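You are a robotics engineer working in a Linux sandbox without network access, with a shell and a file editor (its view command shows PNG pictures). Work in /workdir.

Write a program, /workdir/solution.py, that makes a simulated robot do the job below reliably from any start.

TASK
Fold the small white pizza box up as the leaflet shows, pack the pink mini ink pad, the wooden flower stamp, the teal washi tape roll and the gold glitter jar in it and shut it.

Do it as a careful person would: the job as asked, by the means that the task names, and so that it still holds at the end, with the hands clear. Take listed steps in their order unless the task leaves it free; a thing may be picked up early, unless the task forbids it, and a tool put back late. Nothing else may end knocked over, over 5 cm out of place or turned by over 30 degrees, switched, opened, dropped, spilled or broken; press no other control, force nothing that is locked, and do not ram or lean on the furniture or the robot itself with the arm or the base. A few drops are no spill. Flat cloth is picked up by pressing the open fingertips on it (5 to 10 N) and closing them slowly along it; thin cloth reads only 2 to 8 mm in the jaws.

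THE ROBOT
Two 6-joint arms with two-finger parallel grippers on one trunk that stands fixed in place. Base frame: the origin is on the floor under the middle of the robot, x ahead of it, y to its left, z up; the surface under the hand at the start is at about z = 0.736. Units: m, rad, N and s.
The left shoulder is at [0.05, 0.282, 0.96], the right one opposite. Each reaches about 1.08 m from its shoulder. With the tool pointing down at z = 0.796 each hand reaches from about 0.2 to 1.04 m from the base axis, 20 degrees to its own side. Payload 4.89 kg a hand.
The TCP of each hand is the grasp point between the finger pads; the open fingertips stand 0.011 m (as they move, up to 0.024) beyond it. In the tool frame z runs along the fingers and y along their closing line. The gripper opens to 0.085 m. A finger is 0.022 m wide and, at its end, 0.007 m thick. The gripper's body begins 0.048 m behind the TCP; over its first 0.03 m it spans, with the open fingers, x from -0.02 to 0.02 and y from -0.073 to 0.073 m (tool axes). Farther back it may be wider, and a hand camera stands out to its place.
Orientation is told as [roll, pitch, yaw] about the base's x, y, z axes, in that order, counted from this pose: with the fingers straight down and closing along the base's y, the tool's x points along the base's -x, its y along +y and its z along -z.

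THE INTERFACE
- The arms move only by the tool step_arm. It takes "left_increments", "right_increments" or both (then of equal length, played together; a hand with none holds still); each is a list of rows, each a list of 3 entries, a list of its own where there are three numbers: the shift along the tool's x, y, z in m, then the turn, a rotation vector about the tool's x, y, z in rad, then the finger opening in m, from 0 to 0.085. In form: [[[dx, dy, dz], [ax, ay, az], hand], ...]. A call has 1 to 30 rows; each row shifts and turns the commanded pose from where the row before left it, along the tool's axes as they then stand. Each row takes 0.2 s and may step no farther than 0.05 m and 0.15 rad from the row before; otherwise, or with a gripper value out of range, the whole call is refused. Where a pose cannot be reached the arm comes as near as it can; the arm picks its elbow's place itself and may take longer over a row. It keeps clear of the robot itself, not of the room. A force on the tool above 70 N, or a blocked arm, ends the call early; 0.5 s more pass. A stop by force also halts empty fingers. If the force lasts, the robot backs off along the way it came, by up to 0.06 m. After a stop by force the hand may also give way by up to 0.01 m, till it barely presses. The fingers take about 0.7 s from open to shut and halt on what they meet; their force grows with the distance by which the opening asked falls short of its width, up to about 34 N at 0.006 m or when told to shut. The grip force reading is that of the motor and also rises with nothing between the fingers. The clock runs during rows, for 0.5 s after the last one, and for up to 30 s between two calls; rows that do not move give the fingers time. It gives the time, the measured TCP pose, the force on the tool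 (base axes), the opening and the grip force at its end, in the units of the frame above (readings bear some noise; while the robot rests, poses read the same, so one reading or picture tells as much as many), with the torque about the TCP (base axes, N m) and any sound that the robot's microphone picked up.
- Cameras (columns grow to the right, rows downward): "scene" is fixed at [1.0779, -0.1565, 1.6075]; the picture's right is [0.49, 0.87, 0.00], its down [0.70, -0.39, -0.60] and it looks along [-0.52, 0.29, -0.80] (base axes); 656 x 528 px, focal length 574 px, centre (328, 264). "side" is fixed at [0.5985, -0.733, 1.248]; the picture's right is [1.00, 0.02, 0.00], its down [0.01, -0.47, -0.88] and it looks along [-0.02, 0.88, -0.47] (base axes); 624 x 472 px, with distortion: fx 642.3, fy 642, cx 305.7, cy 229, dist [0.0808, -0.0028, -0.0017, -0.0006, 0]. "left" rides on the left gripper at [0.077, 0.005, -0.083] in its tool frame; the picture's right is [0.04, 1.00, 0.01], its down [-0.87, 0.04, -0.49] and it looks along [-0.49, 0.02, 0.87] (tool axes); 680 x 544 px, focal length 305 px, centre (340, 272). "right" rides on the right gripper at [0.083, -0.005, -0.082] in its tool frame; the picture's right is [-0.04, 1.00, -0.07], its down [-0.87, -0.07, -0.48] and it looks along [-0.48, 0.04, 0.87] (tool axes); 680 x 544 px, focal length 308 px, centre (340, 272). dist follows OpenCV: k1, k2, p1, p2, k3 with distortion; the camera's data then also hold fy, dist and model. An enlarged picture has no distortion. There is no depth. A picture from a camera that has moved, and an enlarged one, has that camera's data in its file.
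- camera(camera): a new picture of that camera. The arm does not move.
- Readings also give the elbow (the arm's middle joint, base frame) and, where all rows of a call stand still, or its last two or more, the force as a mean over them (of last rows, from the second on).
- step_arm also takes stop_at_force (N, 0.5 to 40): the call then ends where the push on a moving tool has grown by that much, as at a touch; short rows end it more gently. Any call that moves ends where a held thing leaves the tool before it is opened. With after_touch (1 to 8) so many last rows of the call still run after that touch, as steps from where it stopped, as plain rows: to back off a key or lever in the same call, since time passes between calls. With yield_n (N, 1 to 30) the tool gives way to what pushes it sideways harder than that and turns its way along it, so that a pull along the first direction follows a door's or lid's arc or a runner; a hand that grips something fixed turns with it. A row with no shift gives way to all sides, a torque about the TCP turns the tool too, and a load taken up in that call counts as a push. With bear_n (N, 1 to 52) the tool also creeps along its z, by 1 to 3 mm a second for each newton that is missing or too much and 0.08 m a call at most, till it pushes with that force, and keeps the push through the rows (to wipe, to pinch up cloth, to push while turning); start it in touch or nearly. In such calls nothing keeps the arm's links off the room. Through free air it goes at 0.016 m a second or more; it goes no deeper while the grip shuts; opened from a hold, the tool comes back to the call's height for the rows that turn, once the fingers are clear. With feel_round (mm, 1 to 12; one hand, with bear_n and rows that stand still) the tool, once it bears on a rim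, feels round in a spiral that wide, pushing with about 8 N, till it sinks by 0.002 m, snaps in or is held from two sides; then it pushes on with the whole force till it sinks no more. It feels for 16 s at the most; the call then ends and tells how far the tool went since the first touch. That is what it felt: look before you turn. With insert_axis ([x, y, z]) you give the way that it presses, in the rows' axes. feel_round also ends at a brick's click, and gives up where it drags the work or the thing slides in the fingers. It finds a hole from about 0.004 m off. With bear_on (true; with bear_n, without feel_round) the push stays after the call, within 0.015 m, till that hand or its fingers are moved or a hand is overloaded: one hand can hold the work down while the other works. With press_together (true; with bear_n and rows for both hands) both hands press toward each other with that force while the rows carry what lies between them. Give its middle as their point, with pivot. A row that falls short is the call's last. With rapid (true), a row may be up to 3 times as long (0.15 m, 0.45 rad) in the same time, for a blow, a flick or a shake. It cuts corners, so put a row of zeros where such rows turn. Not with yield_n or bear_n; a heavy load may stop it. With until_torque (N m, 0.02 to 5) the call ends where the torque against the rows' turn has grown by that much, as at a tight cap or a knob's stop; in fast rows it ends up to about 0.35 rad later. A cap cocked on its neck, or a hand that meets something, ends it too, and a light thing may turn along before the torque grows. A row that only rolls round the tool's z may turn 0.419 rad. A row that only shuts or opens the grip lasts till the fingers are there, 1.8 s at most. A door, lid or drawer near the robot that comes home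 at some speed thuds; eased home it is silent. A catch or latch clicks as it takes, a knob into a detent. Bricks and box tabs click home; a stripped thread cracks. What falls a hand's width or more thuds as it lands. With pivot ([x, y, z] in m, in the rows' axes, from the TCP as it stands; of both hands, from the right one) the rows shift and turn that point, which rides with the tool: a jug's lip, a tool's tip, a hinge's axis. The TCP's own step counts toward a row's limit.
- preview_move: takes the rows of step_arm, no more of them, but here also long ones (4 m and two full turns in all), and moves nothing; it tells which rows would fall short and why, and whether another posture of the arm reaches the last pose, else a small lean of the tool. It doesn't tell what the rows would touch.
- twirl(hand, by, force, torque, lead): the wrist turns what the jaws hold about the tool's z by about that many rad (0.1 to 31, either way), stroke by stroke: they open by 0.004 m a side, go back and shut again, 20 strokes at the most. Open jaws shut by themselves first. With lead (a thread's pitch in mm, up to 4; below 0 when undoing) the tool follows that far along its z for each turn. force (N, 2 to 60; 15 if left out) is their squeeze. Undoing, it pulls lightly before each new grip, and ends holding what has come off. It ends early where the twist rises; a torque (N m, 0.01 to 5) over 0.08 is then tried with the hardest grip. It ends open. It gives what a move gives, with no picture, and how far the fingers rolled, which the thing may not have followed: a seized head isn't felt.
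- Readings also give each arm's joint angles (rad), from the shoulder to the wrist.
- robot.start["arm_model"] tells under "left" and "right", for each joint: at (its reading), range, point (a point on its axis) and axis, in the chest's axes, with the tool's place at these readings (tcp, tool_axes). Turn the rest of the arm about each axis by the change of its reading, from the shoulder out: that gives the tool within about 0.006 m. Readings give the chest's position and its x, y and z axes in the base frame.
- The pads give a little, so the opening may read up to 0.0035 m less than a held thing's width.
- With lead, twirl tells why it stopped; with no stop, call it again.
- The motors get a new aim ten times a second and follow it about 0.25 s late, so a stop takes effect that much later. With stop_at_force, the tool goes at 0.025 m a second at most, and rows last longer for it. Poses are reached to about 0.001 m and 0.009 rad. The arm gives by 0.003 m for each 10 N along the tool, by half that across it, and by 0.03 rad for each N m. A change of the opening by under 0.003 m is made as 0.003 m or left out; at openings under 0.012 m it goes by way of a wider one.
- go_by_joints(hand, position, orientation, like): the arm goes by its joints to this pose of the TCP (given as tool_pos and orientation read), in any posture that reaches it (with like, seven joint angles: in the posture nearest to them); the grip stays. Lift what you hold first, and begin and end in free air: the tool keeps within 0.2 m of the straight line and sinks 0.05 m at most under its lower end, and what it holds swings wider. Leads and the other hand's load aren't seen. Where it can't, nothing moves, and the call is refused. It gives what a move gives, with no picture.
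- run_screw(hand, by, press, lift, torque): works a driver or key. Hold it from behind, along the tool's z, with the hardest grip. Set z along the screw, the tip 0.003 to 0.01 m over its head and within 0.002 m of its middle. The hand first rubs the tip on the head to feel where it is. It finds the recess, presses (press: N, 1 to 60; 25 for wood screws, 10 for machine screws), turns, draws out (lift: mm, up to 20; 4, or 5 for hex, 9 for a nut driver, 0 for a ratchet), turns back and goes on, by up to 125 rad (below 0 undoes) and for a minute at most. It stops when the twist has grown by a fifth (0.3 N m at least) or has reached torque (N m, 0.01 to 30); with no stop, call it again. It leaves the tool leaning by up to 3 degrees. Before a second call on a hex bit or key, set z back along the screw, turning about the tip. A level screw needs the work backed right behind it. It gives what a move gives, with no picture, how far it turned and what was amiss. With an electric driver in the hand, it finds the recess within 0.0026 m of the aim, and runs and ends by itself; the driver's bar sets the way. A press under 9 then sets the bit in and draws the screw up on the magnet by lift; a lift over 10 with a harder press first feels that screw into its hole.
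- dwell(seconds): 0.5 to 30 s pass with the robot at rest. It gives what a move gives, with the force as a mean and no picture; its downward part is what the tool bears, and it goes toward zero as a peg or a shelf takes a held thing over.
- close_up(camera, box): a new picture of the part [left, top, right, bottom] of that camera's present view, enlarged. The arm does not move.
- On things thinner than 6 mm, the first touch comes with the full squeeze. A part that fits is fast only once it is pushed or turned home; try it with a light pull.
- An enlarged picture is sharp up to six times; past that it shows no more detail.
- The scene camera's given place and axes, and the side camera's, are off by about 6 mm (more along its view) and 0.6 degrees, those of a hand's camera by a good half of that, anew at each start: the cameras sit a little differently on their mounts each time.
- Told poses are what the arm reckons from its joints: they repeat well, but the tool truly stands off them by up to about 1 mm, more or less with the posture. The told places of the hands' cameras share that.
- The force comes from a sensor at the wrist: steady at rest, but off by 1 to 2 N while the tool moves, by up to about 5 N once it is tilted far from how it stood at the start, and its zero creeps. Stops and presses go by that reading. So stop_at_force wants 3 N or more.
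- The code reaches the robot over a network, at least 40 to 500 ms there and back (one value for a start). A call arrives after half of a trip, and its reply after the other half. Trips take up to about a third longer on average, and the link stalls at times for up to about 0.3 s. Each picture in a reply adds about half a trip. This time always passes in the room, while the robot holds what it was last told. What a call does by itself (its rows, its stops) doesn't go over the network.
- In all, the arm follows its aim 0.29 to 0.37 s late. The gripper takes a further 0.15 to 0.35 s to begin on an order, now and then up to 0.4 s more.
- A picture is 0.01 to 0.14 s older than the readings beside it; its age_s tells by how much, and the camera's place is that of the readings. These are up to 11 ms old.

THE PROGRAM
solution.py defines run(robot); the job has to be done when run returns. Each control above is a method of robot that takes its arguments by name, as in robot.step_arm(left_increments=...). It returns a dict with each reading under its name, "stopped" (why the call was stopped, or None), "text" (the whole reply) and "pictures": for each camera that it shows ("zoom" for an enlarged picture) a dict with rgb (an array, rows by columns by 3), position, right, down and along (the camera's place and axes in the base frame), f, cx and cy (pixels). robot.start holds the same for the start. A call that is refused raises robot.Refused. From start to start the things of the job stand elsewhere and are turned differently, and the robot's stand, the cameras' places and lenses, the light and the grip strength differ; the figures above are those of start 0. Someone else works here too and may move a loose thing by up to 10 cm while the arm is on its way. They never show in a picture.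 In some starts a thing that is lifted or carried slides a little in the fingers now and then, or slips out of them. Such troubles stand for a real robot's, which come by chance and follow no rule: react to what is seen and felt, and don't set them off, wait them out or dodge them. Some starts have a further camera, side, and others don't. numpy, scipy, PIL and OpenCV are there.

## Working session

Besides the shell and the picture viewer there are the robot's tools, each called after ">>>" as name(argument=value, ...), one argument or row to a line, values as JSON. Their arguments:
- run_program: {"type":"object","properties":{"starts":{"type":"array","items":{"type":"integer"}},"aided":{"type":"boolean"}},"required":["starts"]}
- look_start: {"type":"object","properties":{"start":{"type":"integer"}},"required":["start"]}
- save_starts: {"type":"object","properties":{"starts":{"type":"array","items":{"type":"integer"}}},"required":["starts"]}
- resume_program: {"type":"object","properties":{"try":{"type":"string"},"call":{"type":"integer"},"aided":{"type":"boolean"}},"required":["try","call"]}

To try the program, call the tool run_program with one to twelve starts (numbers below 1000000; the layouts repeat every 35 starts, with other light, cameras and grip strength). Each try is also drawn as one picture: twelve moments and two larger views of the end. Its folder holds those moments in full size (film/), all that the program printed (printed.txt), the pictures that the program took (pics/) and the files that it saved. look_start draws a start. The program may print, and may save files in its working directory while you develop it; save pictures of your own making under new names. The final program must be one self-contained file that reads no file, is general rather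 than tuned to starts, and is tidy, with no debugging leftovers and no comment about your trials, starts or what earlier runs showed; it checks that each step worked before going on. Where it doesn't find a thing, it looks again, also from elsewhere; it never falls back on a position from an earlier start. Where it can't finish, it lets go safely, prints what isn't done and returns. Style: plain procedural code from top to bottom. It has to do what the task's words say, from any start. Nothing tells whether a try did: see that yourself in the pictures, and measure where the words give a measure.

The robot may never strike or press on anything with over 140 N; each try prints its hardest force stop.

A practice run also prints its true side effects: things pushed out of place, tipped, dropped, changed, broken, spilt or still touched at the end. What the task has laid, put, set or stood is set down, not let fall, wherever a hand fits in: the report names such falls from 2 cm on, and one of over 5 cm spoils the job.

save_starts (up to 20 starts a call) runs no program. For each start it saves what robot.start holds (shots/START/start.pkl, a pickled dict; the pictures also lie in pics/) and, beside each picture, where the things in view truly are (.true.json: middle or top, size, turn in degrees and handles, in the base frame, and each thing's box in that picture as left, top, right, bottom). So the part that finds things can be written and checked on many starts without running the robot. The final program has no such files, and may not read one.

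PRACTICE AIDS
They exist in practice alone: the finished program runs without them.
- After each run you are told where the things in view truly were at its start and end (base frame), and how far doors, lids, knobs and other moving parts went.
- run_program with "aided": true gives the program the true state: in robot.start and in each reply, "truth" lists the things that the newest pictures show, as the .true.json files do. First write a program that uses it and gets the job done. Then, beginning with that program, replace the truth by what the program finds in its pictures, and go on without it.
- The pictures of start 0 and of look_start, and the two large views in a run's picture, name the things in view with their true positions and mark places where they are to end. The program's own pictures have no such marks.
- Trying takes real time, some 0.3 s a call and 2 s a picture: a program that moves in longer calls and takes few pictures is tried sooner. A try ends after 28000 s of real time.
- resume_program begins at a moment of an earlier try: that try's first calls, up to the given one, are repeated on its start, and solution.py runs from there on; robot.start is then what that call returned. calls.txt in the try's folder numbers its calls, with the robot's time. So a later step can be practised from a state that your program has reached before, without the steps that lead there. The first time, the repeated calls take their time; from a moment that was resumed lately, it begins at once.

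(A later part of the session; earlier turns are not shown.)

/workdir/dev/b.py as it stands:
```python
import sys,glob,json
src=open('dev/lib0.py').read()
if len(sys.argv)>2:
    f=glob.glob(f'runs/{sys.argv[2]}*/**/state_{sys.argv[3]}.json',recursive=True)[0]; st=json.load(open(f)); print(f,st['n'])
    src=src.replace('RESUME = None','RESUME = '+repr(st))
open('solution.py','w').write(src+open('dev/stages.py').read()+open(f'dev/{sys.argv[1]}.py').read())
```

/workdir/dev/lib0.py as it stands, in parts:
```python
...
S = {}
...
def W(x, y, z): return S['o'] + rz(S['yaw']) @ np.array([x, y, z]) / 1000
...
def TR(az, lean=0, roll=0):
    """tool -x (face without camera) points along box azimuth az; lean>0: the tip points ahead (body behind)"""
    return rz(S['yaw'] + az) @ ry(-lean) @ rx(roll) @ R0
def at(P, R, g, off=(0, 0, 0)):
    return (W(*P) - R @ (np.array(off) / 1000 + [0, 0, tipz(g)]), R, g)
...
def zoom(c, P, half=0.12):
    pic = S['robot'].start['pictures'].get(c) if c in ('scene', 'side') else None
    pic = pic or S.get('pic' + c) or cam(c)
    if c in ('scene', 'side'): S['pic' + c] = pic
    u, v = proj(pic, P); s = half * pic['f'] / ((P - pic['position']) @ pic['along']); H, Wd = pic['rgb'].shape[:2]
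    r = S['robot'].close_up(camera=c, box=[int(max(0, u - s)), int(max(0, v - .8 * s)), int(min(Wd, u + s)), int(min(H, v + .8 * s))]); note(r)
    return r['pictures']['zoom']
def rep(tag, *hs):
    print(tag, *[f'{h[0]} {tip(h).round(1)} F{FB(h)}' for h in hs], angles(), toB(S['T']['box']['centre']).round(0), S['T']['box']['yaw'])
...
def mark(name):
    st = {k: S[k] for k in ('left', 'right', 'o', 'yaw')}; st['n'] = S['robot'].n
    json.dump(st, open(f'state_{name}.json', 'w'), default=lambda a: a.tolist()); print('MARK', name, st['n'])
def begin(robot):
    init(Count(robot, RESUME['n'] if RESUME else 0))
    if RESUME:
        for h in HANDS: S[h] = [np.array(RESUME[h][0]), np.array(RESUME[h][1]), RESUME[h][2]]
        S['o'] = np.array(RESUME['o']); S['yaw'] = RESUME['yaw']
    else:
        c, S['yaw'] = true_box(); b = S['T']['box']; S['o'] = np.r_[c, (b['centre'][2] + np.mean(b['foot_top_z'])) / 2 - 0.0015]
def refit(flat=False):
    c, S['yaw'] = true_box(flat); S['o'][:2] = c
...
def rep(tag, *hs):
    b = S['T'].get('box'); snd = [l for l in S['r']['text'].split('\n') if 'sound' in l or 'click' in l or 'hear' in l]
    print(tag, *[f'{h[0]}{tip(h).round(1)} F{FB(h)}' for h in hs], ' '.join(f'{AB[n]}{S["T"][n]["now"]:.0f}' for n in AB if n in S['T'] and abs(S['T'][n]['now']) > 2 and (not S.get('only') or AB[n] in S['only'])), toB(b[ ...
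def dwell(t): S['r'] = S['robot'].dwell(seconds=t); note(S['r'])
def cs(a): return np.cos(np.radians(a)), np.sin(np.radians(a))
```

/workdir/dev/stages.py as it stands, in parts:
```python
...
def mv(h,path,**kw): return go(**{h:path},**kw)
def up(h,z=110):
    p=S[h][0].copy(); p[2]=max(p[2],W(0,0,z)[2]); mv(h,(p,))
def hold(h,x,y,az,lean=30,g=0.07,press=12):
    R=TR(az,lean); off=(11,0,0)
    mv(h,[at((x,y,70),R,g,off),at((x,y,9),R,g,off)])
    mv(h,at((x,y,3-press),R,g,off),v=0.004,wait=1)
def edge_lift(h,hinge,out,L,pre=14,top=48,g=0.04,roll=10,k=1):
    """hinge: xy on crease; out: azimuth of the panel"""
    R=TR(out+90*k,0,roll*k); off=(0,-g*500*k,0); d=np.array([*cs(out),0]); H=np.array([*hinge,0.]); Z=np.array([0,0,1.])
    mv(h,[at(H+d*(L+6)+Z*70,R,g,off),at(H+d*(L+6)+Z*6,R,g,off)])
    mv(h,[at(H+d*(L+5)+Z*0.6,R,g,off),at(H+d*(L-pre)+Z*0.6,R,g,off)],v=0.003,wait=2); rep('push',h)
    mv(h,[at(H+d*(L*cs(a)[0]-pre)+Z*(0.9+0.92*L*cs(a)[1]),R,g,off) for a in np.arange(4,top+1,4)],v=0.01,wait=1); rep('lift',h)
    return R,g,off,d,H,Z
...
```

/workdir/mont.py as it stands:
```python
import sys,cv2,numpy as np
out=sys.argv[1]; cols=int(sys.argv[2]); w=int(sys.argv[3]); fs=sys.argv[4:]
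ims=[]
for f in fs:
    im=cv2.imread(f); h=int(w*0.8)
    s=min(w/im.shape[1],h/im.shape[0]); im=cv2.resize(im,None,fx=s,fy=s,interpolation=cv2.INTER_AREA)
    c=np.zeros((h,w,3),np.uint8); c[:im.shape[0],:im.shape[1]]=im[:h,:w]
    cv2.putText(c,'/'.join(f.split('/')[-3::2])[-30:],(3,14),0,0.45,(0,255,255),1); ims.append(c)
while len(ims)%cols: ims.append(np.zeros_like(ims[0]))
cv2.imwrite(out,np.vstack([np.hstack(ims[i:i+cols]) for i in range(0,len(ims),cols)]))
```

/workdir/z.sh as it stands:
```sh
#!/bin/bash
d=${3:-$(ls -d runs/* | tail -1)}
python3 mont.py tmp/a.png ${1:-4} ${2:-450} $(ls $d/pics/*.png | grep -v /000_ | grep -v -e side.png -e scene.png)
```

>>> resume_program(
  try="030_start0",
  call=75,
  aided=true,
)

```text
start 0: the program ran to its end; ended at 218 s after 18 calls; force stops 0; side effects: none; picture: runs/034_start0/film.png
truly, at the start (base frame, m): small white pizza box middle [0.529, 0.179, 0.737], turned -103.0 degrees; pink mini ink pad middle [0.54, -0.125, 0.755], turned -128.0 degrees; small white pizza box inside top [0.531, 0.179, 0.738], turned -103.0 degrees; wooden flower stamp middle [0.573, -0.053, 0.756], turned -129.0 degrees; teal washi tape roll middle [0.61, -0.187, 0.753], turned 85.0 degrees; gold glitter jar middle [0.651, -0.105, 0.757], turned -58.0 degrees; small white pizza box left side middle [0.55, 0.273, 0.737], turned to 0.0 degrees (shut 90.0, open 0.0); small white pizza box left back ear middle [0.648, 0.25, 0.737], turned to 0.0 degrees (shut 90.0, open 0.0); small white pizza box back wall middle [0.628, 0.157, 0.737], turned to -0.0 degrees (shut 90.0, open 0.0); small white pizza box left front ear middle [0.451, 0.296, 0.737], turned to 0.0 degrees (shut 90.0, open 0.0);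 small white pizza box front wall middle [0.43, 0.202, 0.737], turned to -0.0 degrees (shut 90.0, open 0.0); small white pizza box wall top middle [0.408, 0.207, 0.737], turned to 0.0 degrees (shut 90.0, open 0.0); small white pizza box right side middle [0.508, 0.086, 0.737], turned to 0.0 degrees (shut 90.0, open 0.0); small white pizza box left lid wing middle [0.743, 0.219, 0.737], turned to 0.0 degrees (shut 90.0, open 0.0); small white pizza box right back ear middle [0.606, 0.064, 0.737], turned to 0.0 degrees (shut 90.0, open 0.0); small white pizza box lid middle [0.721, 0.135, 0.737], turned to 0.0 degrees (shut 90.0, open 0.0)
truly, at the end (base frame, m): small white pizza box middle [0.539, 0.177, 0.737], turned -103.0 degrees; pink mini ink pad middle [0.54, -0.125, 0.755], turned -128.0 degrees; small white pizza box inside top [0.541, 0.177, 0.739], turned -103.0 degrees; wooden flower stamp middle [0.573, -0.053, 0.756], turned -129.0 degrees; teal washi tape roll middle [0.61, -0.187, 0.753], turned 85.0 degrees; gold glitter jar middle [0.651, -0.105, 0.757], turned -58.0 degrees; small white pizza box wall top middle [0.463, 0.195, 0.777], turned to 80.9 degrees (shut 90.0, open 0.0); small white pizza box inner wall middle [0.466, 0.194, 0.758], turned to 97.9 degrees (shut 90.0, open 0.0); small white pizza box front wall middle [0.459, 0.195, 0.757], turned to 89.3 degrees (shut 90.0, open 0.0); small white pizza box right front ear middle [0.451, 0.143, 0.757], turned to 89.5 degrees (shut 90.0, open 0.0); small white pizza box left side middle [0.556, 0.252, 0.757], turned to 88.6 degrees (shut 90.0, open 0.0); small white pizza box right side middle [0.522, 0.102, 0.757], turned to 88.6 degrees (shut 90.0, open 0.0); small white pizza box left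 back ear middle [0.631, 0.212, 0.757], turned to 80.2 degrees (shut 90.0, open 0.0); small white pizza box right back ear middle [0.607, 0.105, 0.757], turned to 80.4 degrees (shut 90.0, open 0.0); small white pizza box back wall middle [0.638, 0.154, 0.737], turned to -0.1 degrees (shut 90.0, open 0.0); small white pizza box lid middle [0.731, 0.133, 0.737], turned to 0.1 degrees (shut 90.0, open 0.0)
truly, parts that move: small white pizza box left side turns from 90 (shut) to 0 (open) degrees: 0 at the start, 0 to 88.6 on the way, 88.6 at the end; small white pizza box left back ear turns from 90 (shut) to 0 (open) degrees: 0 at the start, 0 to 80.3 on the way, 80.2 at the end; small white pizza box back wall turns from 90 (shut) to 0 (open) degrees: -0 at the start, -0.8 to 0.1 on the way, -0.1 at the end; small white pizza box left front ear turns from 90 (shut) to 0 (open) degrees: 0 at the start, 0 to 0 on the way, 0 at the end; small white pizza box front wall turns from 90 (shut) to 0 (open) degrees: -0 at the start, -0 to 90.8 on the way, 89.3 at the end; small white pizza box wall top turns from 90 (shut) to 0 (open) degrees: 0 at the start, 0 to 82.5 on the way, 80.9 at the end; small white pizza box right side turns from 90 (shut) to 0 (open) degrees: 0 at the start, 0 to 88.6 on the way, 88.6 at the end; small white pizza box left lid wing turns from 90 (shut) to 0 (open) degrees: 0 at the start, 0 to 0 on the way, 0 at the end
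sq r[  0.6 -79.2   9. ] F[-1.2 -1.9  0.1] LS87 RS87 RFE90 FW91 WT56 IW123 [-0. -1.  2.] t0
0.0092
34 l[-48.2 -76.2  50. ] F[ 4.7 -4.3 31.6] r[  0.5 -76.8   8.7] F[-0.8  2.  -0.4] LS87 RS87 RFE90 FW91 WT60 IW120 [0. 1. 2.] t0
0.0125 l[-48.3 -76.   48.9] F[ 4.3 -2.1 28.5] r[  0.8 -76.5  11.2] F[-0.3  2.4  1. ] LS88 RS88 RFE90 FW90 WT70 IW106 [0. 1. 2.] t0
0 l[-48.5 -76.2  48.7] F[ 4.1 -2.2 26.1] r[  0.4 -77.6  10.9] F[2.6 1.9 2.7] LS88 RS88 RFE90 FW90 WT73 IW108 [0. 1. 2.] t0
  >> ['heard: click, click']
0.0125 l[-48.6 -75.5  47.9] F[ 3.1  0.2 25. ] r[  0.6 -77.9  11.1] F[0.3 0.4 0. ] LS88 RS88 RFE90 FW90 WT81 IW98 [0. 1. 2.] t0 heard: click, click
0 l[-48.6 -75.7  47.8] F[ 1.9 -2.6 26.2] r[ -0.2 -77.7  11.1] F[1.  1.  2.2] LS89 RS89 RFE90 FW90 WT82 IW98 [0. 1. 2.] t0
0.0125 l[-48.7 -75.4  47.8] F[ 1.2 -0.9 24.7] r[  0.3 -78.   10.4] F[ 0.4 -0.2  0.9] LS89 RS89 RFE90 FW91 WT82 IW98 [1. 0. 2.] t0
dict_keys(['stopped', 'text', 'time', 'left_tool_pos', 'left_orientation', 'left_ft_force', 'left_mean force', 'left_ft_torque', 'left_grip_width', 'left_grasp_force', 'left_joint angles', 'left_elbow', 'right_tool_pos', 'right_orientation', 'right_ft_force', 'right_mean force', 'right_ft_torque', 'right_grip_width', 'right_grasp_force', 'right_joint angles', 'right_elbow', "right joints allow a turn about the tool's z of", 'chest position', 'chest axes', 'truth', 'pictures'])
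open r[  0.2 -77.6  11.9] F[ 0.4  0.1 -0.1] LS89 RS89 RFE90 FW89 WT81 IW98 [1. 0. 2.] t0
up LS89 RS89 RFE90 FW89 WT81 IW98 [1. 0. 2.] t0
MARK front 93
```

```bash
cd /workdir && ./z.sh 3
```

```text
(no output)
```

View /workdir/tmp/a.png

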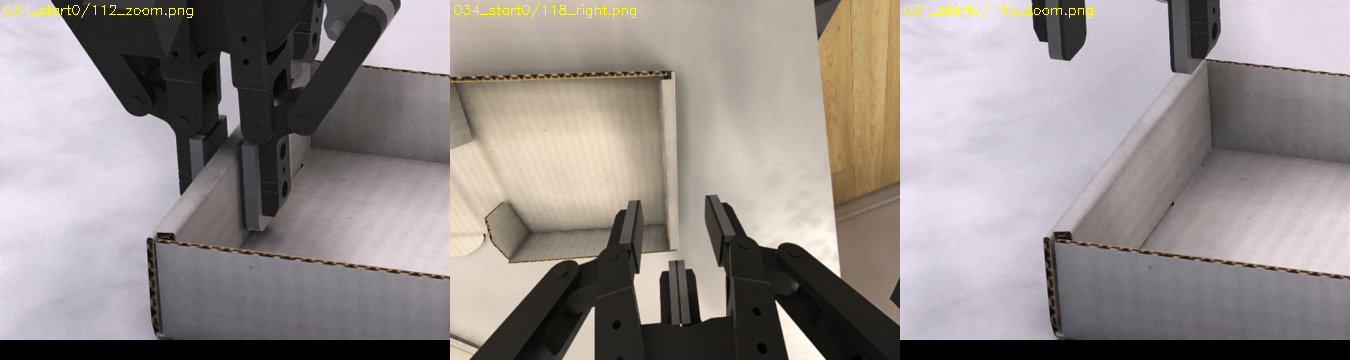

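```bash
cd /workdir && cat >> dev/stages.py <<'EOF'
def crease(h,hinge,out,L,k,top,t,pre=16):
    R,g,off,d,H,Z=edge_lift(h,hinge,out,L,pre=pre,top=56,k=k)
    mv(h,[at(H+d*(L+7)+Z*26,R,g,off)],v=0.015); refit(); rep('rel',h)
    arc=lambda a,r=L-6: at(H+d*(r*cs(a)[0]+1.5*cs(a)[1])+Z*(1.5+r*cs(a)[1]-1.5*cs(a)[0]),R,g,off)
    mv(h,[at(H+d*(L+7)+Z*4,R,g,off)],v=0.015)
    mv(h,[at(H+d*.88*L+Z*4,R,g,off),at(H+d*.66*L+Z*.4*L,R,g,off)]+[arc(a) for a in np.linspace(60,top,8)],v=0.006); rep('over',h)
    dwell(t)
    mv(h,[arc(a) for a in np.linspace(top,50,5)]+[at(H+d*30+Z*60,R,g,off)],v=0.01); rep('free',h)
EOF
cat > dev/e15.py <<'EOF'
def run(robot):
    begin(robot); S['only']=['BW','LID','FLAP','LW','RW']; dwell(.5); refit()
    hold('left',-45,205,0); crease('right',(72.35,208),0,31.15,1,170,4); up('left',70); up('right',70); refit()
    hold('right',30,205,180); crease('left',(-72.35,208),180,31.15,-1,170,4); up('left',70); up('right',70); refit()
    mark('wings')
    mv('right',at((100,300,70),TR(180),0.04))
    hold('left',-5,190,0,g=0.0,press=16); crease('right',(0,273.7),90,30.8,1,135,1,pre=18); up('left',70); up('right',70); refit()
    zoom('side',W(0,150,25),0.2); rep('end')
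    mark('flap')
EOF
python3 dev/b.py e15 034 front
```

```text
runs/034_start0/state_front.json 93
```

>>> resume_program(
  try="034_start0",
  call=93,
  aided=true,
)

```text
start 0: the program crashed; ended at 296 s after 31 calls; force stops 0; side effects: kit box lid is still touched; picture: runs/035_start0/film.png
truly, at the start (base frame, m): small white pizza box middle [0.529, 0.179, 0.737], turned -103.0 degrees; pink mini ink pad middle [0.54, -0.125, 0.755], turned -128.0 degrees; small white pizza box inside top [0.531, 0.179, 0.738], turned -103.0 degrees; wooden flower stamp middle [0.573, -0.053, 0.756], turned -129.0 degrees; teal washi tape roll middle [0.61, -0.187, 0.753], turned 85.0 degrees; gold glitter jar middle [0.651, -0.105, 0.757], turned -58.0 degrees; small white pizza box left side middle [0.55, 0.273, 0.737], turned to 0.0 degrees (shut 90.0, open 0.0); small white pizza box left back ear middle [0.648, 0.25, 0.737], turned to 0.0 degrees (shut 90.0, open 0.0); small white pizza box back wall middle [0.628, 0.157, 0.737], turned to -0.0 degrees (shut 90.0, open 0.0); small white pizza box left front ear middle [0.451, 0.296, 0.737], turned to 0.0 degrees (shut 90.0, open 0.0); small white pizza box front wall middle [0.43, 0.202, 0.737], turned to -0.0 degrees (shut 90.0, open 0.0); small white pizza box wall top middle [0.408, 0.207, 0.737], turned to 0.0 degrees (shut 90.0, open 0.0); small white pizza box right side middle [0.508, 0.086, 0.737], turned to 0.0 degrees (shut 90.0, open 0.0); small white pizza box left lid wing middle [0.743, 0.219, 0.737], turned to 0.0 degrees (shut 90.0, open 0.0); small white pizza box right back ear middle [0.606, 0.064, 0.737], turned to 0.0 degrees (shut 90.0, open 0.0); small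 white pizza box lid middle [0.721, 0.135, 0.737], turned to 0.0 degrees (shut 90.0, open 0.0)
truly, at the end (base frame, m): small white pizza box middle [0.541, 0.174, 0.737], turned -103.0 degrees; pink mini ink pad middle [0.54, -0.125, 0.755], turned -128.0 degrees; small white pizza box inside top [0.543, 0.174, 0.739], turned -103.0 degrees; wooden flower stamp middle [0.573, -0.053, 0.756], turned -129.0 degrees; teal washi tape roll middle [0.61, -0.187, 0.753], turned 85.0 degrees; gold glitter jar middle [0.651, -0.105, 0.757], turned -58.0 degrees; small white pizza box lid middle [0.733, 0.131, 0.737], turned to 0.0 degrees (shut 90.0, open 0.0); small white pizza box left lid wing middle [0.751, 0.199, 0.752], turned to 95.2 degrees (shut 90.0, open 0.0); small white pizza box right lid wing middle [0.72, 0.061, 0.752], turned to 95.3 degrees (shut 90.0, open 0.0); small white pizza box back wall middle [0.64, 0.152, 0.737], turned to -0.1 degrees (shut 90.0, open 0.0); small white pizza box lid flap middle [0.823, 0.111, 0.737], turned to 0.5 degrees (shut 90.0, open 0.0); small white pizza box left back ear middle [0.633, 0.21, 0.757], turned to 80.2 degrees (shut 90.0, open 0.0); small white pizza box right back ear middle [0.609, 0.103, 0.757], turned to 80.4 degrees (shut 90.0, open 0.0); small white pizza box left side middle [0.558, 0.249, 0.757], turned to 88.6 degrees (shut 90.0, open 0.0); small white pizza box right side middle [0.524, 0.099, 0.757], turned to 88.6 degrees (shut 90.0, open 0.0); pizza box leaflet middle [0.979, 0.269, 0.868], turned -77.0 degrees
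truly, parts that move: small white pizza box left side turns from 90 (shut) to 0 (open) degrees: 0 at the start, 0 to 88.6 on the way, 88.6 at the end; small white pizza box left back ear turns from 90 (shut) to 0 (open) degrees: 0 at the start, 0 to 80.3 on the way, 80.2 at the end; small white pizza box back wall turns from 90 (shut) to 0 (open) degrees: -0 at the start, -0.8 to 0.1 on the way, -0.1 at the end; small white pizza box left front ear turns from 90 (shut) to 0 (open) degrees: 0 at the start, 0 to 0 on the way, 0 at the end; small white pizza box front wall turns from 90 (shut) to 0 (open) degrees: -0 at the start, -0 to 90.8 on the way, 89.3 at the end; small white pizza box wall top turns from 90 (shut) to 0 (open) degrees: 0 at the start, 0 to 82.5 on the way, 80.9 at the end; small white pizza box right side turns from 90 (shut) to 0 (open) degrees: 0 at the start, 0 to 88.6 on the way, 88.6 at the end; small white pizza box left lid wing turns from 90 (shut) to 0 (open) degrees: 0 at the start, 0 to 164 on the way, 95.2 at the end
8.8 208.5  14.5] F[-4.  -2.6  6. ] LW163 RW95 [1. 0. 2.] t0
free l[-82.4 208.   64.4] F[-0.2 -0.1 -0.4] LW95 RW95 [1. 0. 2.] t0
MARK wings 120
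  >> ['right hand out of reach, approached as far as the arm can: row 2 (row 2: joint 3 at its end (1 is at the shoulder); short by 0.009 m and 0.017 rad)']
time: 295.6
left_tool_pos: [0.727, 0.1386, 0.7643]
left_orientation: [0.004, -0.527, -1.805]
left_ft_force: [-10.0, 3.4, 34.8]
left_ft_torque: [-0.16, 0.15, 0.04]
left_grip_width: 0.0
left_grasp_force: 23.8
left_joint angles: [0.04, 0.826, 0.0, 1.485, 2.203, 1.054, -1.791]
left_elbow: [0.372, 0.4, 1.248]
right_tool_pos: [0.8192, 0.0645, 0.8288]
right_orientation: [0.096, -0.003, 1.335]
right_ft_force: [-0.4, -0.4, 0.1]
right_ft_torque: [0.06, -0.06, 0.01]
right_grip_width: 0.0405
right_grasp_force: 0.0
right_joint angles: [0.401, 1.382, 0.0, 0.093, 1.4, 1.51, -0.935]
right_elbow: [0.442, -0.25, 1.0389]
right hand out of reach, approached as far as the arm can: row 2 (row 2: joint 3 at its end (1 is at the shoulder); short by 0.009 m and 0.017 rad)
right joints allow a turn about the tool's z of: [3.84, -2.094]
chest position: [-0.0009, -0.0001, 0.96]
chest axes: [[1.0, 0.0, 0.0011], [0.0, 1.0, 0.0001], [-0.0011, -0.0001, 1.0]]
Traceback (most recent call last):
  File "solution.py", line 194, in run
    hold('left',-5,190,0,g=0.0,press=16); crease('right',(0,273.7),90,30.8,1,135,1,pre=18); up('left',70); up('right',70); refit()
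                                          ~~~~~~^^^^^^^^^^^^^^^^^^^^^^^^^^^^^^^^^^^^^^^^^^
  File "solution.py", line 181, in crease
    R,g,off,d,H,Z=edge_lift(h,hinge,out,L,pre=pre,top=56,k=k)
                  ~~~~~~~~~^^^^^^^^^^^^^^^^^^^^^^^^^^^^^^^^^^
  File "solution.py", line 130, in edge_lift
    mv(h,[at(H+d*(L+6)+Z*70,R,g,off),at(H+d*(L+6)+Z*6,R,g,off)])
    ~~^^^^^^^^^^^^^^^^^^^^^^^^^^^^^^^^^^^^^^^^^^^^^^^^^^^^^^^^^^
  File "solution.py", line 120, in mv
    def mv(h,path,**kw): return go(**{h:path},**kw)
                                ~~^^^^^^^^^^^^^^^^^
  File "solution.py", line 58, in go
    if np.linalg.norm(meas(h)[0] - S[h][0]) > 0.02: print(r['text']); raise RuntimeError('off ' + h)
                                                                      ^^^^^^^^^^^^^^^^^^^^^^^^^^^^^^
RuntimeError: off right
```

```bash
cd /workdir && ./z.sh 1 600
```

```text
(no output)
```

View /workdir/tmp/a.png

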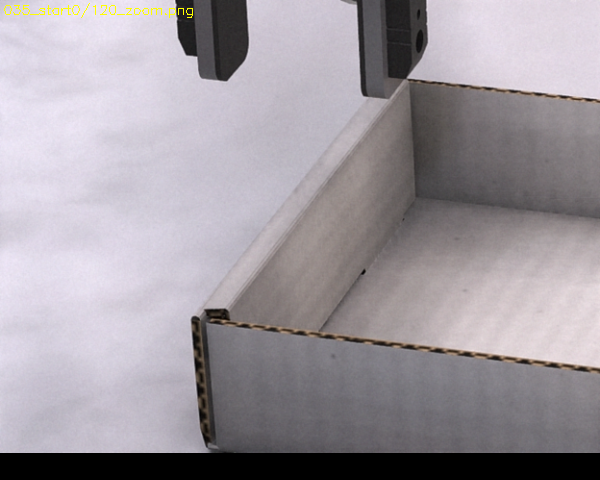

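```bash
cd /workdir && cat dev/lib0.py && cat dev/stages.py && cat dev/b.py && ls dev && ls
```

```text
import numpy as np, json, time, cv2
from scipy.spatial.transform import Rotation as Rot
np.set_printoptions(precision=4, suppress=True, linewidth=200)
R0 = np.diag([-1.0, 1.0, -1.0])
S = {}
HANDS = ('left', 'right')
def rx(a): return Rot.from_rotvec([np.radians(a), 0, 0]).as_matrix()
def ry(a): return Rot.from_rotvec([0, np.radians(a), 0]).as_matrix()
def rz(a): return Rot.from_rotvec([0, 0, np.radians(a)]).as_matrix()
def meas(h):
    r = S['r']
    return np.array(r[h + '_tool_pos']), Rot.from_euler('xyz', r[h + '_orientation']).as_matrix() @ R0
def force(h): return np.array(S['r'][h + '_ft_force'])
def init(robot):
    S['robot'] = robot; S['r'] = robot.start; S['T'] = {}
    note(robot.start)
    if 'left_tool_pos' not in robot.start: S['r'] = robot.dwell(seconds=0.5)
    for h in HANDS:
        p, R = meas(h); S[h] = [p, R, min(0.085, max(0,S['r'][h + '_grip_width']))]
def note(r):
    for t in r.get('truth') or []: S['T'][t['name'].replace('small white pizza ', '').replace('box ', '')] = t
def rows_for(cur, tgt, n):
    p, R, g = cur; rv = Rot.from_matrix(R.T @ tgt[1]).as_rotvec() / n; dp = (tgt[0] - p) / n; out = []
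    for i in range(n):
        out.append([list(map(float, R.T @ dp)), list(map(float, rv)), float(tgt[2])]); R = R @ Rot.from_rotvec(rv).as_matrix()
    return out
def go(left=None, right=None, v=0.04, w=0.14, wait=0, **kw):
    """each hand: list of (p,R,g) waypoints"""
    paths = {h: (p if isinstance(p, list) else [p]) for h, p in (('left', left), ('right', right)) if p is not None}
    m = max(map(len, paths.values())); poses = {h: [S[h]] for h in paths}
    for i in range(m):
        tg = {}; n = 1
        for h, P in paths.items():
            c = poses[h][-1]; t = list(P[min(i, len(P) - 1)]) + [None] * 2
            t = [c[k] if t[k] is None else t[k] for k in range(3)]; t[0] = np.array(t[0], float); tg[h] = t
            n = max(n, int(np.ceil(np.linalg.norm(t[0] - c[0]) / v)), int(np.ceil(Rot.from_matrix(c[1].T @ t[1]).magnitude() / w)))
        for h, t in tg.items():
            c = poses[h][-1]; rv = Rot.from_matrix(c[1].T @ t[1]).as_rotvec()
            poses[h] += [[c[0] + (t[0] - c[0]) * k / n, c[1] @ Rot.from_rotvec(rv * k / n).as_matrix(), t[2]] for k in range(1, n + 1)]
    todo = {h: P[1:] + P[-1:] * wait for h, P in poses.items()}
    while todo[h]:
        rows = {h + '_increments': [rows_for(a, b, 1)[0] for a, b in zip([S[h]] + P[:29], P[:30])] for h, P in todo.items()}
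        r = S['robot'].step_arm(**rows, **kw); S['r'] = r; note(r); done = min(30, len(todo[h]))
        if r['stopped']:
            import re
            mm = re.search(r'row (\d+)', r['stopped']); done = int(mm.group(1)) if mm else done
        for h in paths: S[h] = list(todo[h][done - 1])
        extra = [l for l in r['text'].split('\n') if not l.startswith(('time', 'left_', 'right_', 'chest', 'left joints', 'right joints', 'stopped', 'stops so'))]
        if extra: print('  >>', extra)
        if r['stopped']:
            for h in paths: S[h][:2] = meas(h)
            if 'held thing' in r['stopped']: done -= 1
            else:
                if 'stop_at_force' not in kw: print('STOPPED', r['stopped'])
                break
        todo = {h: P[done:] for h, P in todo.items()}
    for h in paths:
        if np.linalg.norm(meas(h)[0] - S[h][0]) > 0.02: print(r['text']); raise RuntimeError('off ' + h)
    return r
def cam(c):
    r = S['robot'].camera(camera=c); note(r); return r['pictures'][c]
def proj(pic, P):
    d = np.asarray(P) - pic['position']; z = d @ pic['along']
    return np.stack([pic['cx'] + pic['f'] * (d @ pic['right']) / z, pic['cy'] + pic['f'] * (d @ pic['down']) / z], -1)
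PIV = {'left side': (-76.5, 0), 'right side': (76.5, 0), 'left back ear': (-96.75, 78.2), 'right back ear': (96.75, 78.2), 'left front ear': (-96.75, -78.2), 'right front ear': (96.75, -78.2), 'back wall': (0, 81.6), 'front wall': (0, -81.6), 'wall top': (0, -120.7), 'inner wall': (0, -127.3), 'lid': (0, 120.7), 'lid flap': (0, 273.7), 'left lid wing': (-72.35, 197.3), 'right lid wing': (72.35, 197.3)}
def true_box(flat=True):
    T = S['T']; a = [(0, 0)]; b = [T['box']['centre'][:2]]
    for n, p in PIV.items():
        if n in T and (flat or n in ('left side', 'right side', 'back wall', 'front wall')): a.append(p); b.append(T[n]['pivot'][:2])
    a = np.array(a) / 1000; b = np.array(b); A = a - a.mean(0); B = b - b.mean(0)
    yaw = np.degrees(np.arctan2((A[:, 0] * B[:, 1] - A[:, 1] * B[:, 0]).sum(), (A * B).sum()))
    return b.mean(0) - rz(yaw)[:2, :2] @ a.mean(0), yaw
def angles(): return {n: t['now'] for n, t in S['T'].items() if 'now' in t and abs(t['now']) > 0.4}
def tipz(g): return float(np.interp(g, [0, 0.02, 0.035, 0.05, 0.07, 0.085], [0.024, 0.024, 0.023, 0.021, 0.0163, 0.011]))
def W(x, y, z): return S['o'] + rz(S['yaw']) @ np.array([x, y, z]) / 1000
def toB(p): return (np.asarray(p) - S['o']) @ rz(S['yaw']) * 1000
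def TR(az, lean=0, roll=0):
    """tool -x (face without camera) points along box azimuth az; lean>0: the tip points ahead (body behind)"""
    return rz(S['yaw'] + az) @ ry(-lean) @ rx(roll) @ R0
def at(P, R, g, off=(0, 0, 0)):
    return (W(*P) - R @ (np.array(off) / 1000 + [0, 0, tipz(g)]), R, g)
def tip(h, off=(0, 0, 0)):
    p, R = meas(h); return toB(p + R @ (np.array(off) / 1000 + [0, 0, tipz(S[h][2])]))
def FB(h): return (force(h) @ rz(S['yaw'])).round(1)
def zoom(c, P, half=0.12):
    pic = S['robot'].start['pictures'].get(c) if c in ('scene', 'side') else None
    pic = pic or S.get('pic' + c) or cam(c)
    if c in ('scene', 'side'): S['pic' + c] = pic
    u, v = proj(pic, P); s = half * pic['f'] / ((P - pic['position']) @ pic['along']); H, Wd = pic['rgb'].shape[:2]
    r = S['robot'].close_up(camera=c, box=[int(max(0, u - s)), int(max(0, v - .8 * s)), int(min(Wd, u + s)), int(min(H, v + .8 * s))]); note(r)
    return r['pictures']['zoom']
def rep(tag, *hs):
    print(tag, *[f'{h[0]} {tip(h).round(1)} F{FB(h)}' for h in hs], angles(), toB(S['T']['box']['centre']).round(0), S['T']['box']['yaw'])
RESUME = None
class Count:
    def __init__(s, robot, n): s.robot = robot; s.n = n; s.start = robot.start; s.Refused = robot.Refused
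    def __getattr__(s, name):
        def call(**kw):
            s.n += 1; return getattr(s.robot, name)(**kw)
        return call
def mark(name):
    st = {k: S[k] for k in ('left', 'right', 'o', 'yaw')}; st['n'] = S['robot'].n
    json.dump(st, open(f'state_{name}.json', 'w'), default=lambda a: a.tolist()); print('MARK', name, st['n'])
def begin(robot):
    init(Count(robot, RESUME['n'] if RESUME else 0))
    if RESUME:
        for h in HANDS: S[h] = [np.array(RESUME[h][0]), np.array(RESUME[h][1]), RESUME[h][2]]
        S['o'] = np.array(RESUME['o']); S['yaw'] = RESUME['yaw']
    else:
        c, S['yaw'] = true_box(); b = S['T']['box']; S['o'] = np.r_[c, (b['centre'][2] + np.mean(b['foot_top_z'])) / 2 - 0.0015]
def refit(flat=False):
    c, S['yaw'] = true_box(flat); S['o'][:2] = c
AB = {'left side':'LS','right side':'RS','left back ear':'LBE','right back ear':'RBE','left front ear':'LFE','right front ear':'RFE','back wall':'BW','front wall':'FW','wall top':'WT','inner wall':'IW','lid':'LID','lid flap':'FLAP','left lid wing':'LW','right lid wing':'RW'}
def rep(tag, *hs):
    b = S['T'].get('box'); snd = [l for l in S['r']['text'].split('\n') if 'sound' in l or 'click' in l or 'hear' in l]
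    print(tag, *[f'{h[0]}{tip(h).round(1)} F{FB(h)}' for h in hs], ' '.join(f'{AB[n]}{S["T"][n]["now"]:.0f}' for n in AB if n in S['T'] and abs(S['T'][n]['now']) > 2 and (not S.get('only') or AB[n] in S['only'])), toB(b['centre']).round(0), f"t{b['tilt']}", *snd)
def dwell(t): S['r'] = S['robot'].dwell(seconds=t); note(S['r'])
def cs(a): return np.cos(np.radians(a)), np.sin(np.radians(a))
HAND={1:'right',-1:'left'}
def mv(h,path,**kw): return go(**{h:path},**kw)
def up(h,z=110):
    p=S[h][0].copy(); p[2]=max(p[2],W(0,0,z)[2]); mv(h,(p,))
def hold(h,x,y,az,lean=30,g=0.07,press=12):
    R=TR(az,lean); off=(11,0,0)
    mv(h,[at((x,y,70),R,g,off),at((x,y,9),R,g,off)])
    mv(h,at((x,y,3-press),R,g,off),v=0.004,wait=1)
def edge_lift(h,hinge,out,L,pre=14,top=48,g=0.04,roll=10,k=1):
    """hinge: xy on crease; out: azimuth of the panel"""
    R=TR(out+90*k,0,roll*k); off=(0,-g*500*k,0); d=np.array([*cs(out),0]); H=np.array([*hinge,0.]); Z=np.array([0,0,1.])
    mv(h,[at(H+d*(L+6)+Z*70,R,g,off),at(H+d*(L+6)+Z*6,R,g,off)])
    mv(h,[at(H+d*(L+5)+Z*0.6,R,g,off),at(H+d*(L-pre)+Z*0.6,R,g,off)],v=0.003,wait=2); rep('push',h)
    mv(h,[at(H+d*(L*cs(a)[0]-pre)+Z*(0.9+0.92*L*cs(a)[1]),R,g,off) for a in np.arange(4,top+1,4)],v=0.01,wait=1); rep('lift',h)
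    return R,g,off,d,H,Z
def side(s,holdt=14):
    h=HAND[s]
    hold(HAND[-s],-s*50,0,90-90*s)
    R,g,off,d,H,Z=edge_lift(h,(s*76.5,0),90-90*s,39.5,k=s)
    refit()
    arc=lambda a,r=32: at(H+d*(r*cs(a)[0]+1.5*cs(a)[1])+Z*(1.5+r*cs(a)[1]-1.5*cs(a)[0]),R,g,off)
    mv(h,[at(H+d*46+Z*26,R,g,off),at(H+d*46+Z*4,R,g,off)],v=0.015); rep('rel',h)
    mv(h,[at(H+d*35+Z*5,R,g,off),at(H+d*26+Z*16,R,g,off)]+[arc(a) for a in range(60,151,15)],v=0.006); rep('over',h)
    dwell(holdt)
    mv(h,[arc(a) for a in (120,100,80,60)]+[at(H+d*30+Z*60,R,g,off)],v=0.01); rep('free',h)
def ear(s,e,al=84,top=156):
    h=HAND[s]; R=TR(90+90*s,12)
    u=np.array([s*cs(al)[0],0,cs(al)[1]]); n=np.array([-s*cs(al)[1],0,cs(al)[0]]); Y=np.array([0,e,0.]); H=np.array([s*76.5,e*78.2,1.5])
    def P(b,r=30,ht=13):
        c,sn=cs(b); return at(H+u*ht+r*(Y*c+n*sn)-13.5*(n*c-Y*sn),R,0.0)
    mv(h,[P(-32,ht=65),P(-32)])
    mv(h,[P(b) for b in np.linspace(0,top,14)],v=0.01,wait=2); rep('ear',h)
    mv(h,[P(top-30),P(top-60),P(top-90),P(top-95,ht=65)],v=0.015); rep('free')
def chain(fw,wt,iw,r,n):
    p=np.array([-81.6,1.5]); 
    for a,L in ((fw,39.1),(fw+wt,6.6),(fw+wt+iw,r)): p=p+L*np.array([-cs(a)[0],cs(a)[1]])
    return p+n*np.array([-cs(a)[1],-cs(a)[0]])

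def nudge(s):
    h=HAND[s]; R=TR(90+90*s,12); P=lambda x,z: at((s*x,0,z),R,0.0,(-11,0,0))
    mv(h,[P(100,65),P(100,28)]); mv(h,P(75.5,28),v=0.006,wait=8); rep('nudge',h); mv(h,[P(95,28),P(95,70)],v=0.02); rep('free')
def front_roll(h='right'):
    B=lambda y,z,g=0.0,roll=0: at((0,y,z),TR(180,0,roll),g,(0,-g*500,0))
    mv(h,[B(-182,50),B(-182,4)],wait=2)
    mv(h,[B(y-11,z) for y,z in [(-160,5),(-153,16),(-145.7,22),(-137,24),(-129,25)]],v=0.004,wait=1); rep('v',h)
    N=lambda *a: B(*(chain(*a,8)-[5,7.5]))
    mv(h,[N(*a) for a in [(12,14,72,25),(35,14,70,27),(60,14,70,28),(75,14,72,28),(81,14,78,28)]],v=0.005,wait=1); rep('r',h)
    mark('rolled')
    y,z=chain(81,14,78,28,8)-[5,7.5]
    mv(h,B(y,z,0,5)); 
    for g in [.013,.02,.028]: mv(h,B(y,z,g,5),v=0.002,wait=1)
    rep(g,h)
    for ps,roll in [(0,-15),(15,-20),(30,-20),(42,-15),(52,-10),(62,-5),(71,0)]:
        c,s=cs(ps); y=-80.5+24*c+1.5*s+ps/18; z=46-26*s+1.5*c-ps/18
        mv(h,B(y,z,(y+84)/1000/cs(roll)[0],roll),v=0.003,wait=2); rep(ps,h)
    zoom('side',W(0,-80,25),0.08)
    mark('astride')
    mv(h,at((0,-78.2,16),TR(180),0.0),wait=4); rep('sq',h); print(S['r']['right_grip_width'])
    zoom('side',W(0,-80,25),0.08)
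    mv(h,(None,None,0.03),wait=3); rep('open',h)
    mark('front')
def crease(h,hinge,out,L,k,top,t,pre=16):
    R,g,off,d,H,Z=edge_lift(h,hinge,out,L,pre=pre,top=56,k=k)
    mv(h,[at(H+d*(L+7)+Z*26,R,g,off)],v=0.015); refit(); rep('rel',h)
    arc=lambda a,r=L-6: at(H+d*(r*cs(a)[0]+1.5*cs(a)[1])+Z*(1.5+r*cs(a)[1]-1.5*cs(a)[0]),R,g,off)
    mv(h,[at(H+d*(L+7)+Z*4,R,g,off)],v=0.015)
    mv(h,[at(H+d*.88*L+Z*4,R,g,off),at(H+d*.66*L+Z*.4*L,R,g,off)]+[arc(a) for a in np.linspace(60,top,8)],v=0.006); rep('over',h)
    dwell(t)
    mv(h,[arc(a) for a in np.linspace(top,50,5)]+[at(H+d*30+Z*60,R,g,off)],v=0.01); rep('free',h)
import sys,glob,json
src=open('dev/lib0.py').read()
if len(sys.argv)>2:
    f=glob.glob(f'runs/{sys.argv[2]}*/**/state_{sys.argv[3]}.json',recursive=True)[0]; st=json.load(open(f)); print(f,st['n'])
    src=src.replace('RESUME = None','RESUME = '+repr(st))
open('solution.py','w').write(src+open('dev/stages.py').read()+open(f'dev/{sys.argv[1]}.py').read())
b.py
e1.py
e10.py
e11.py
e12.py
e13.py
e14.py
e15.py
e2.py
e3.py
e4.py
e5.py
e6.py
e7.py
e8.py
e9.py
lib0.py
stages.py
util.py
dev
mont.py
pics
runs
shots
solution.py
start0
tmp
v.sh
z.sh
```

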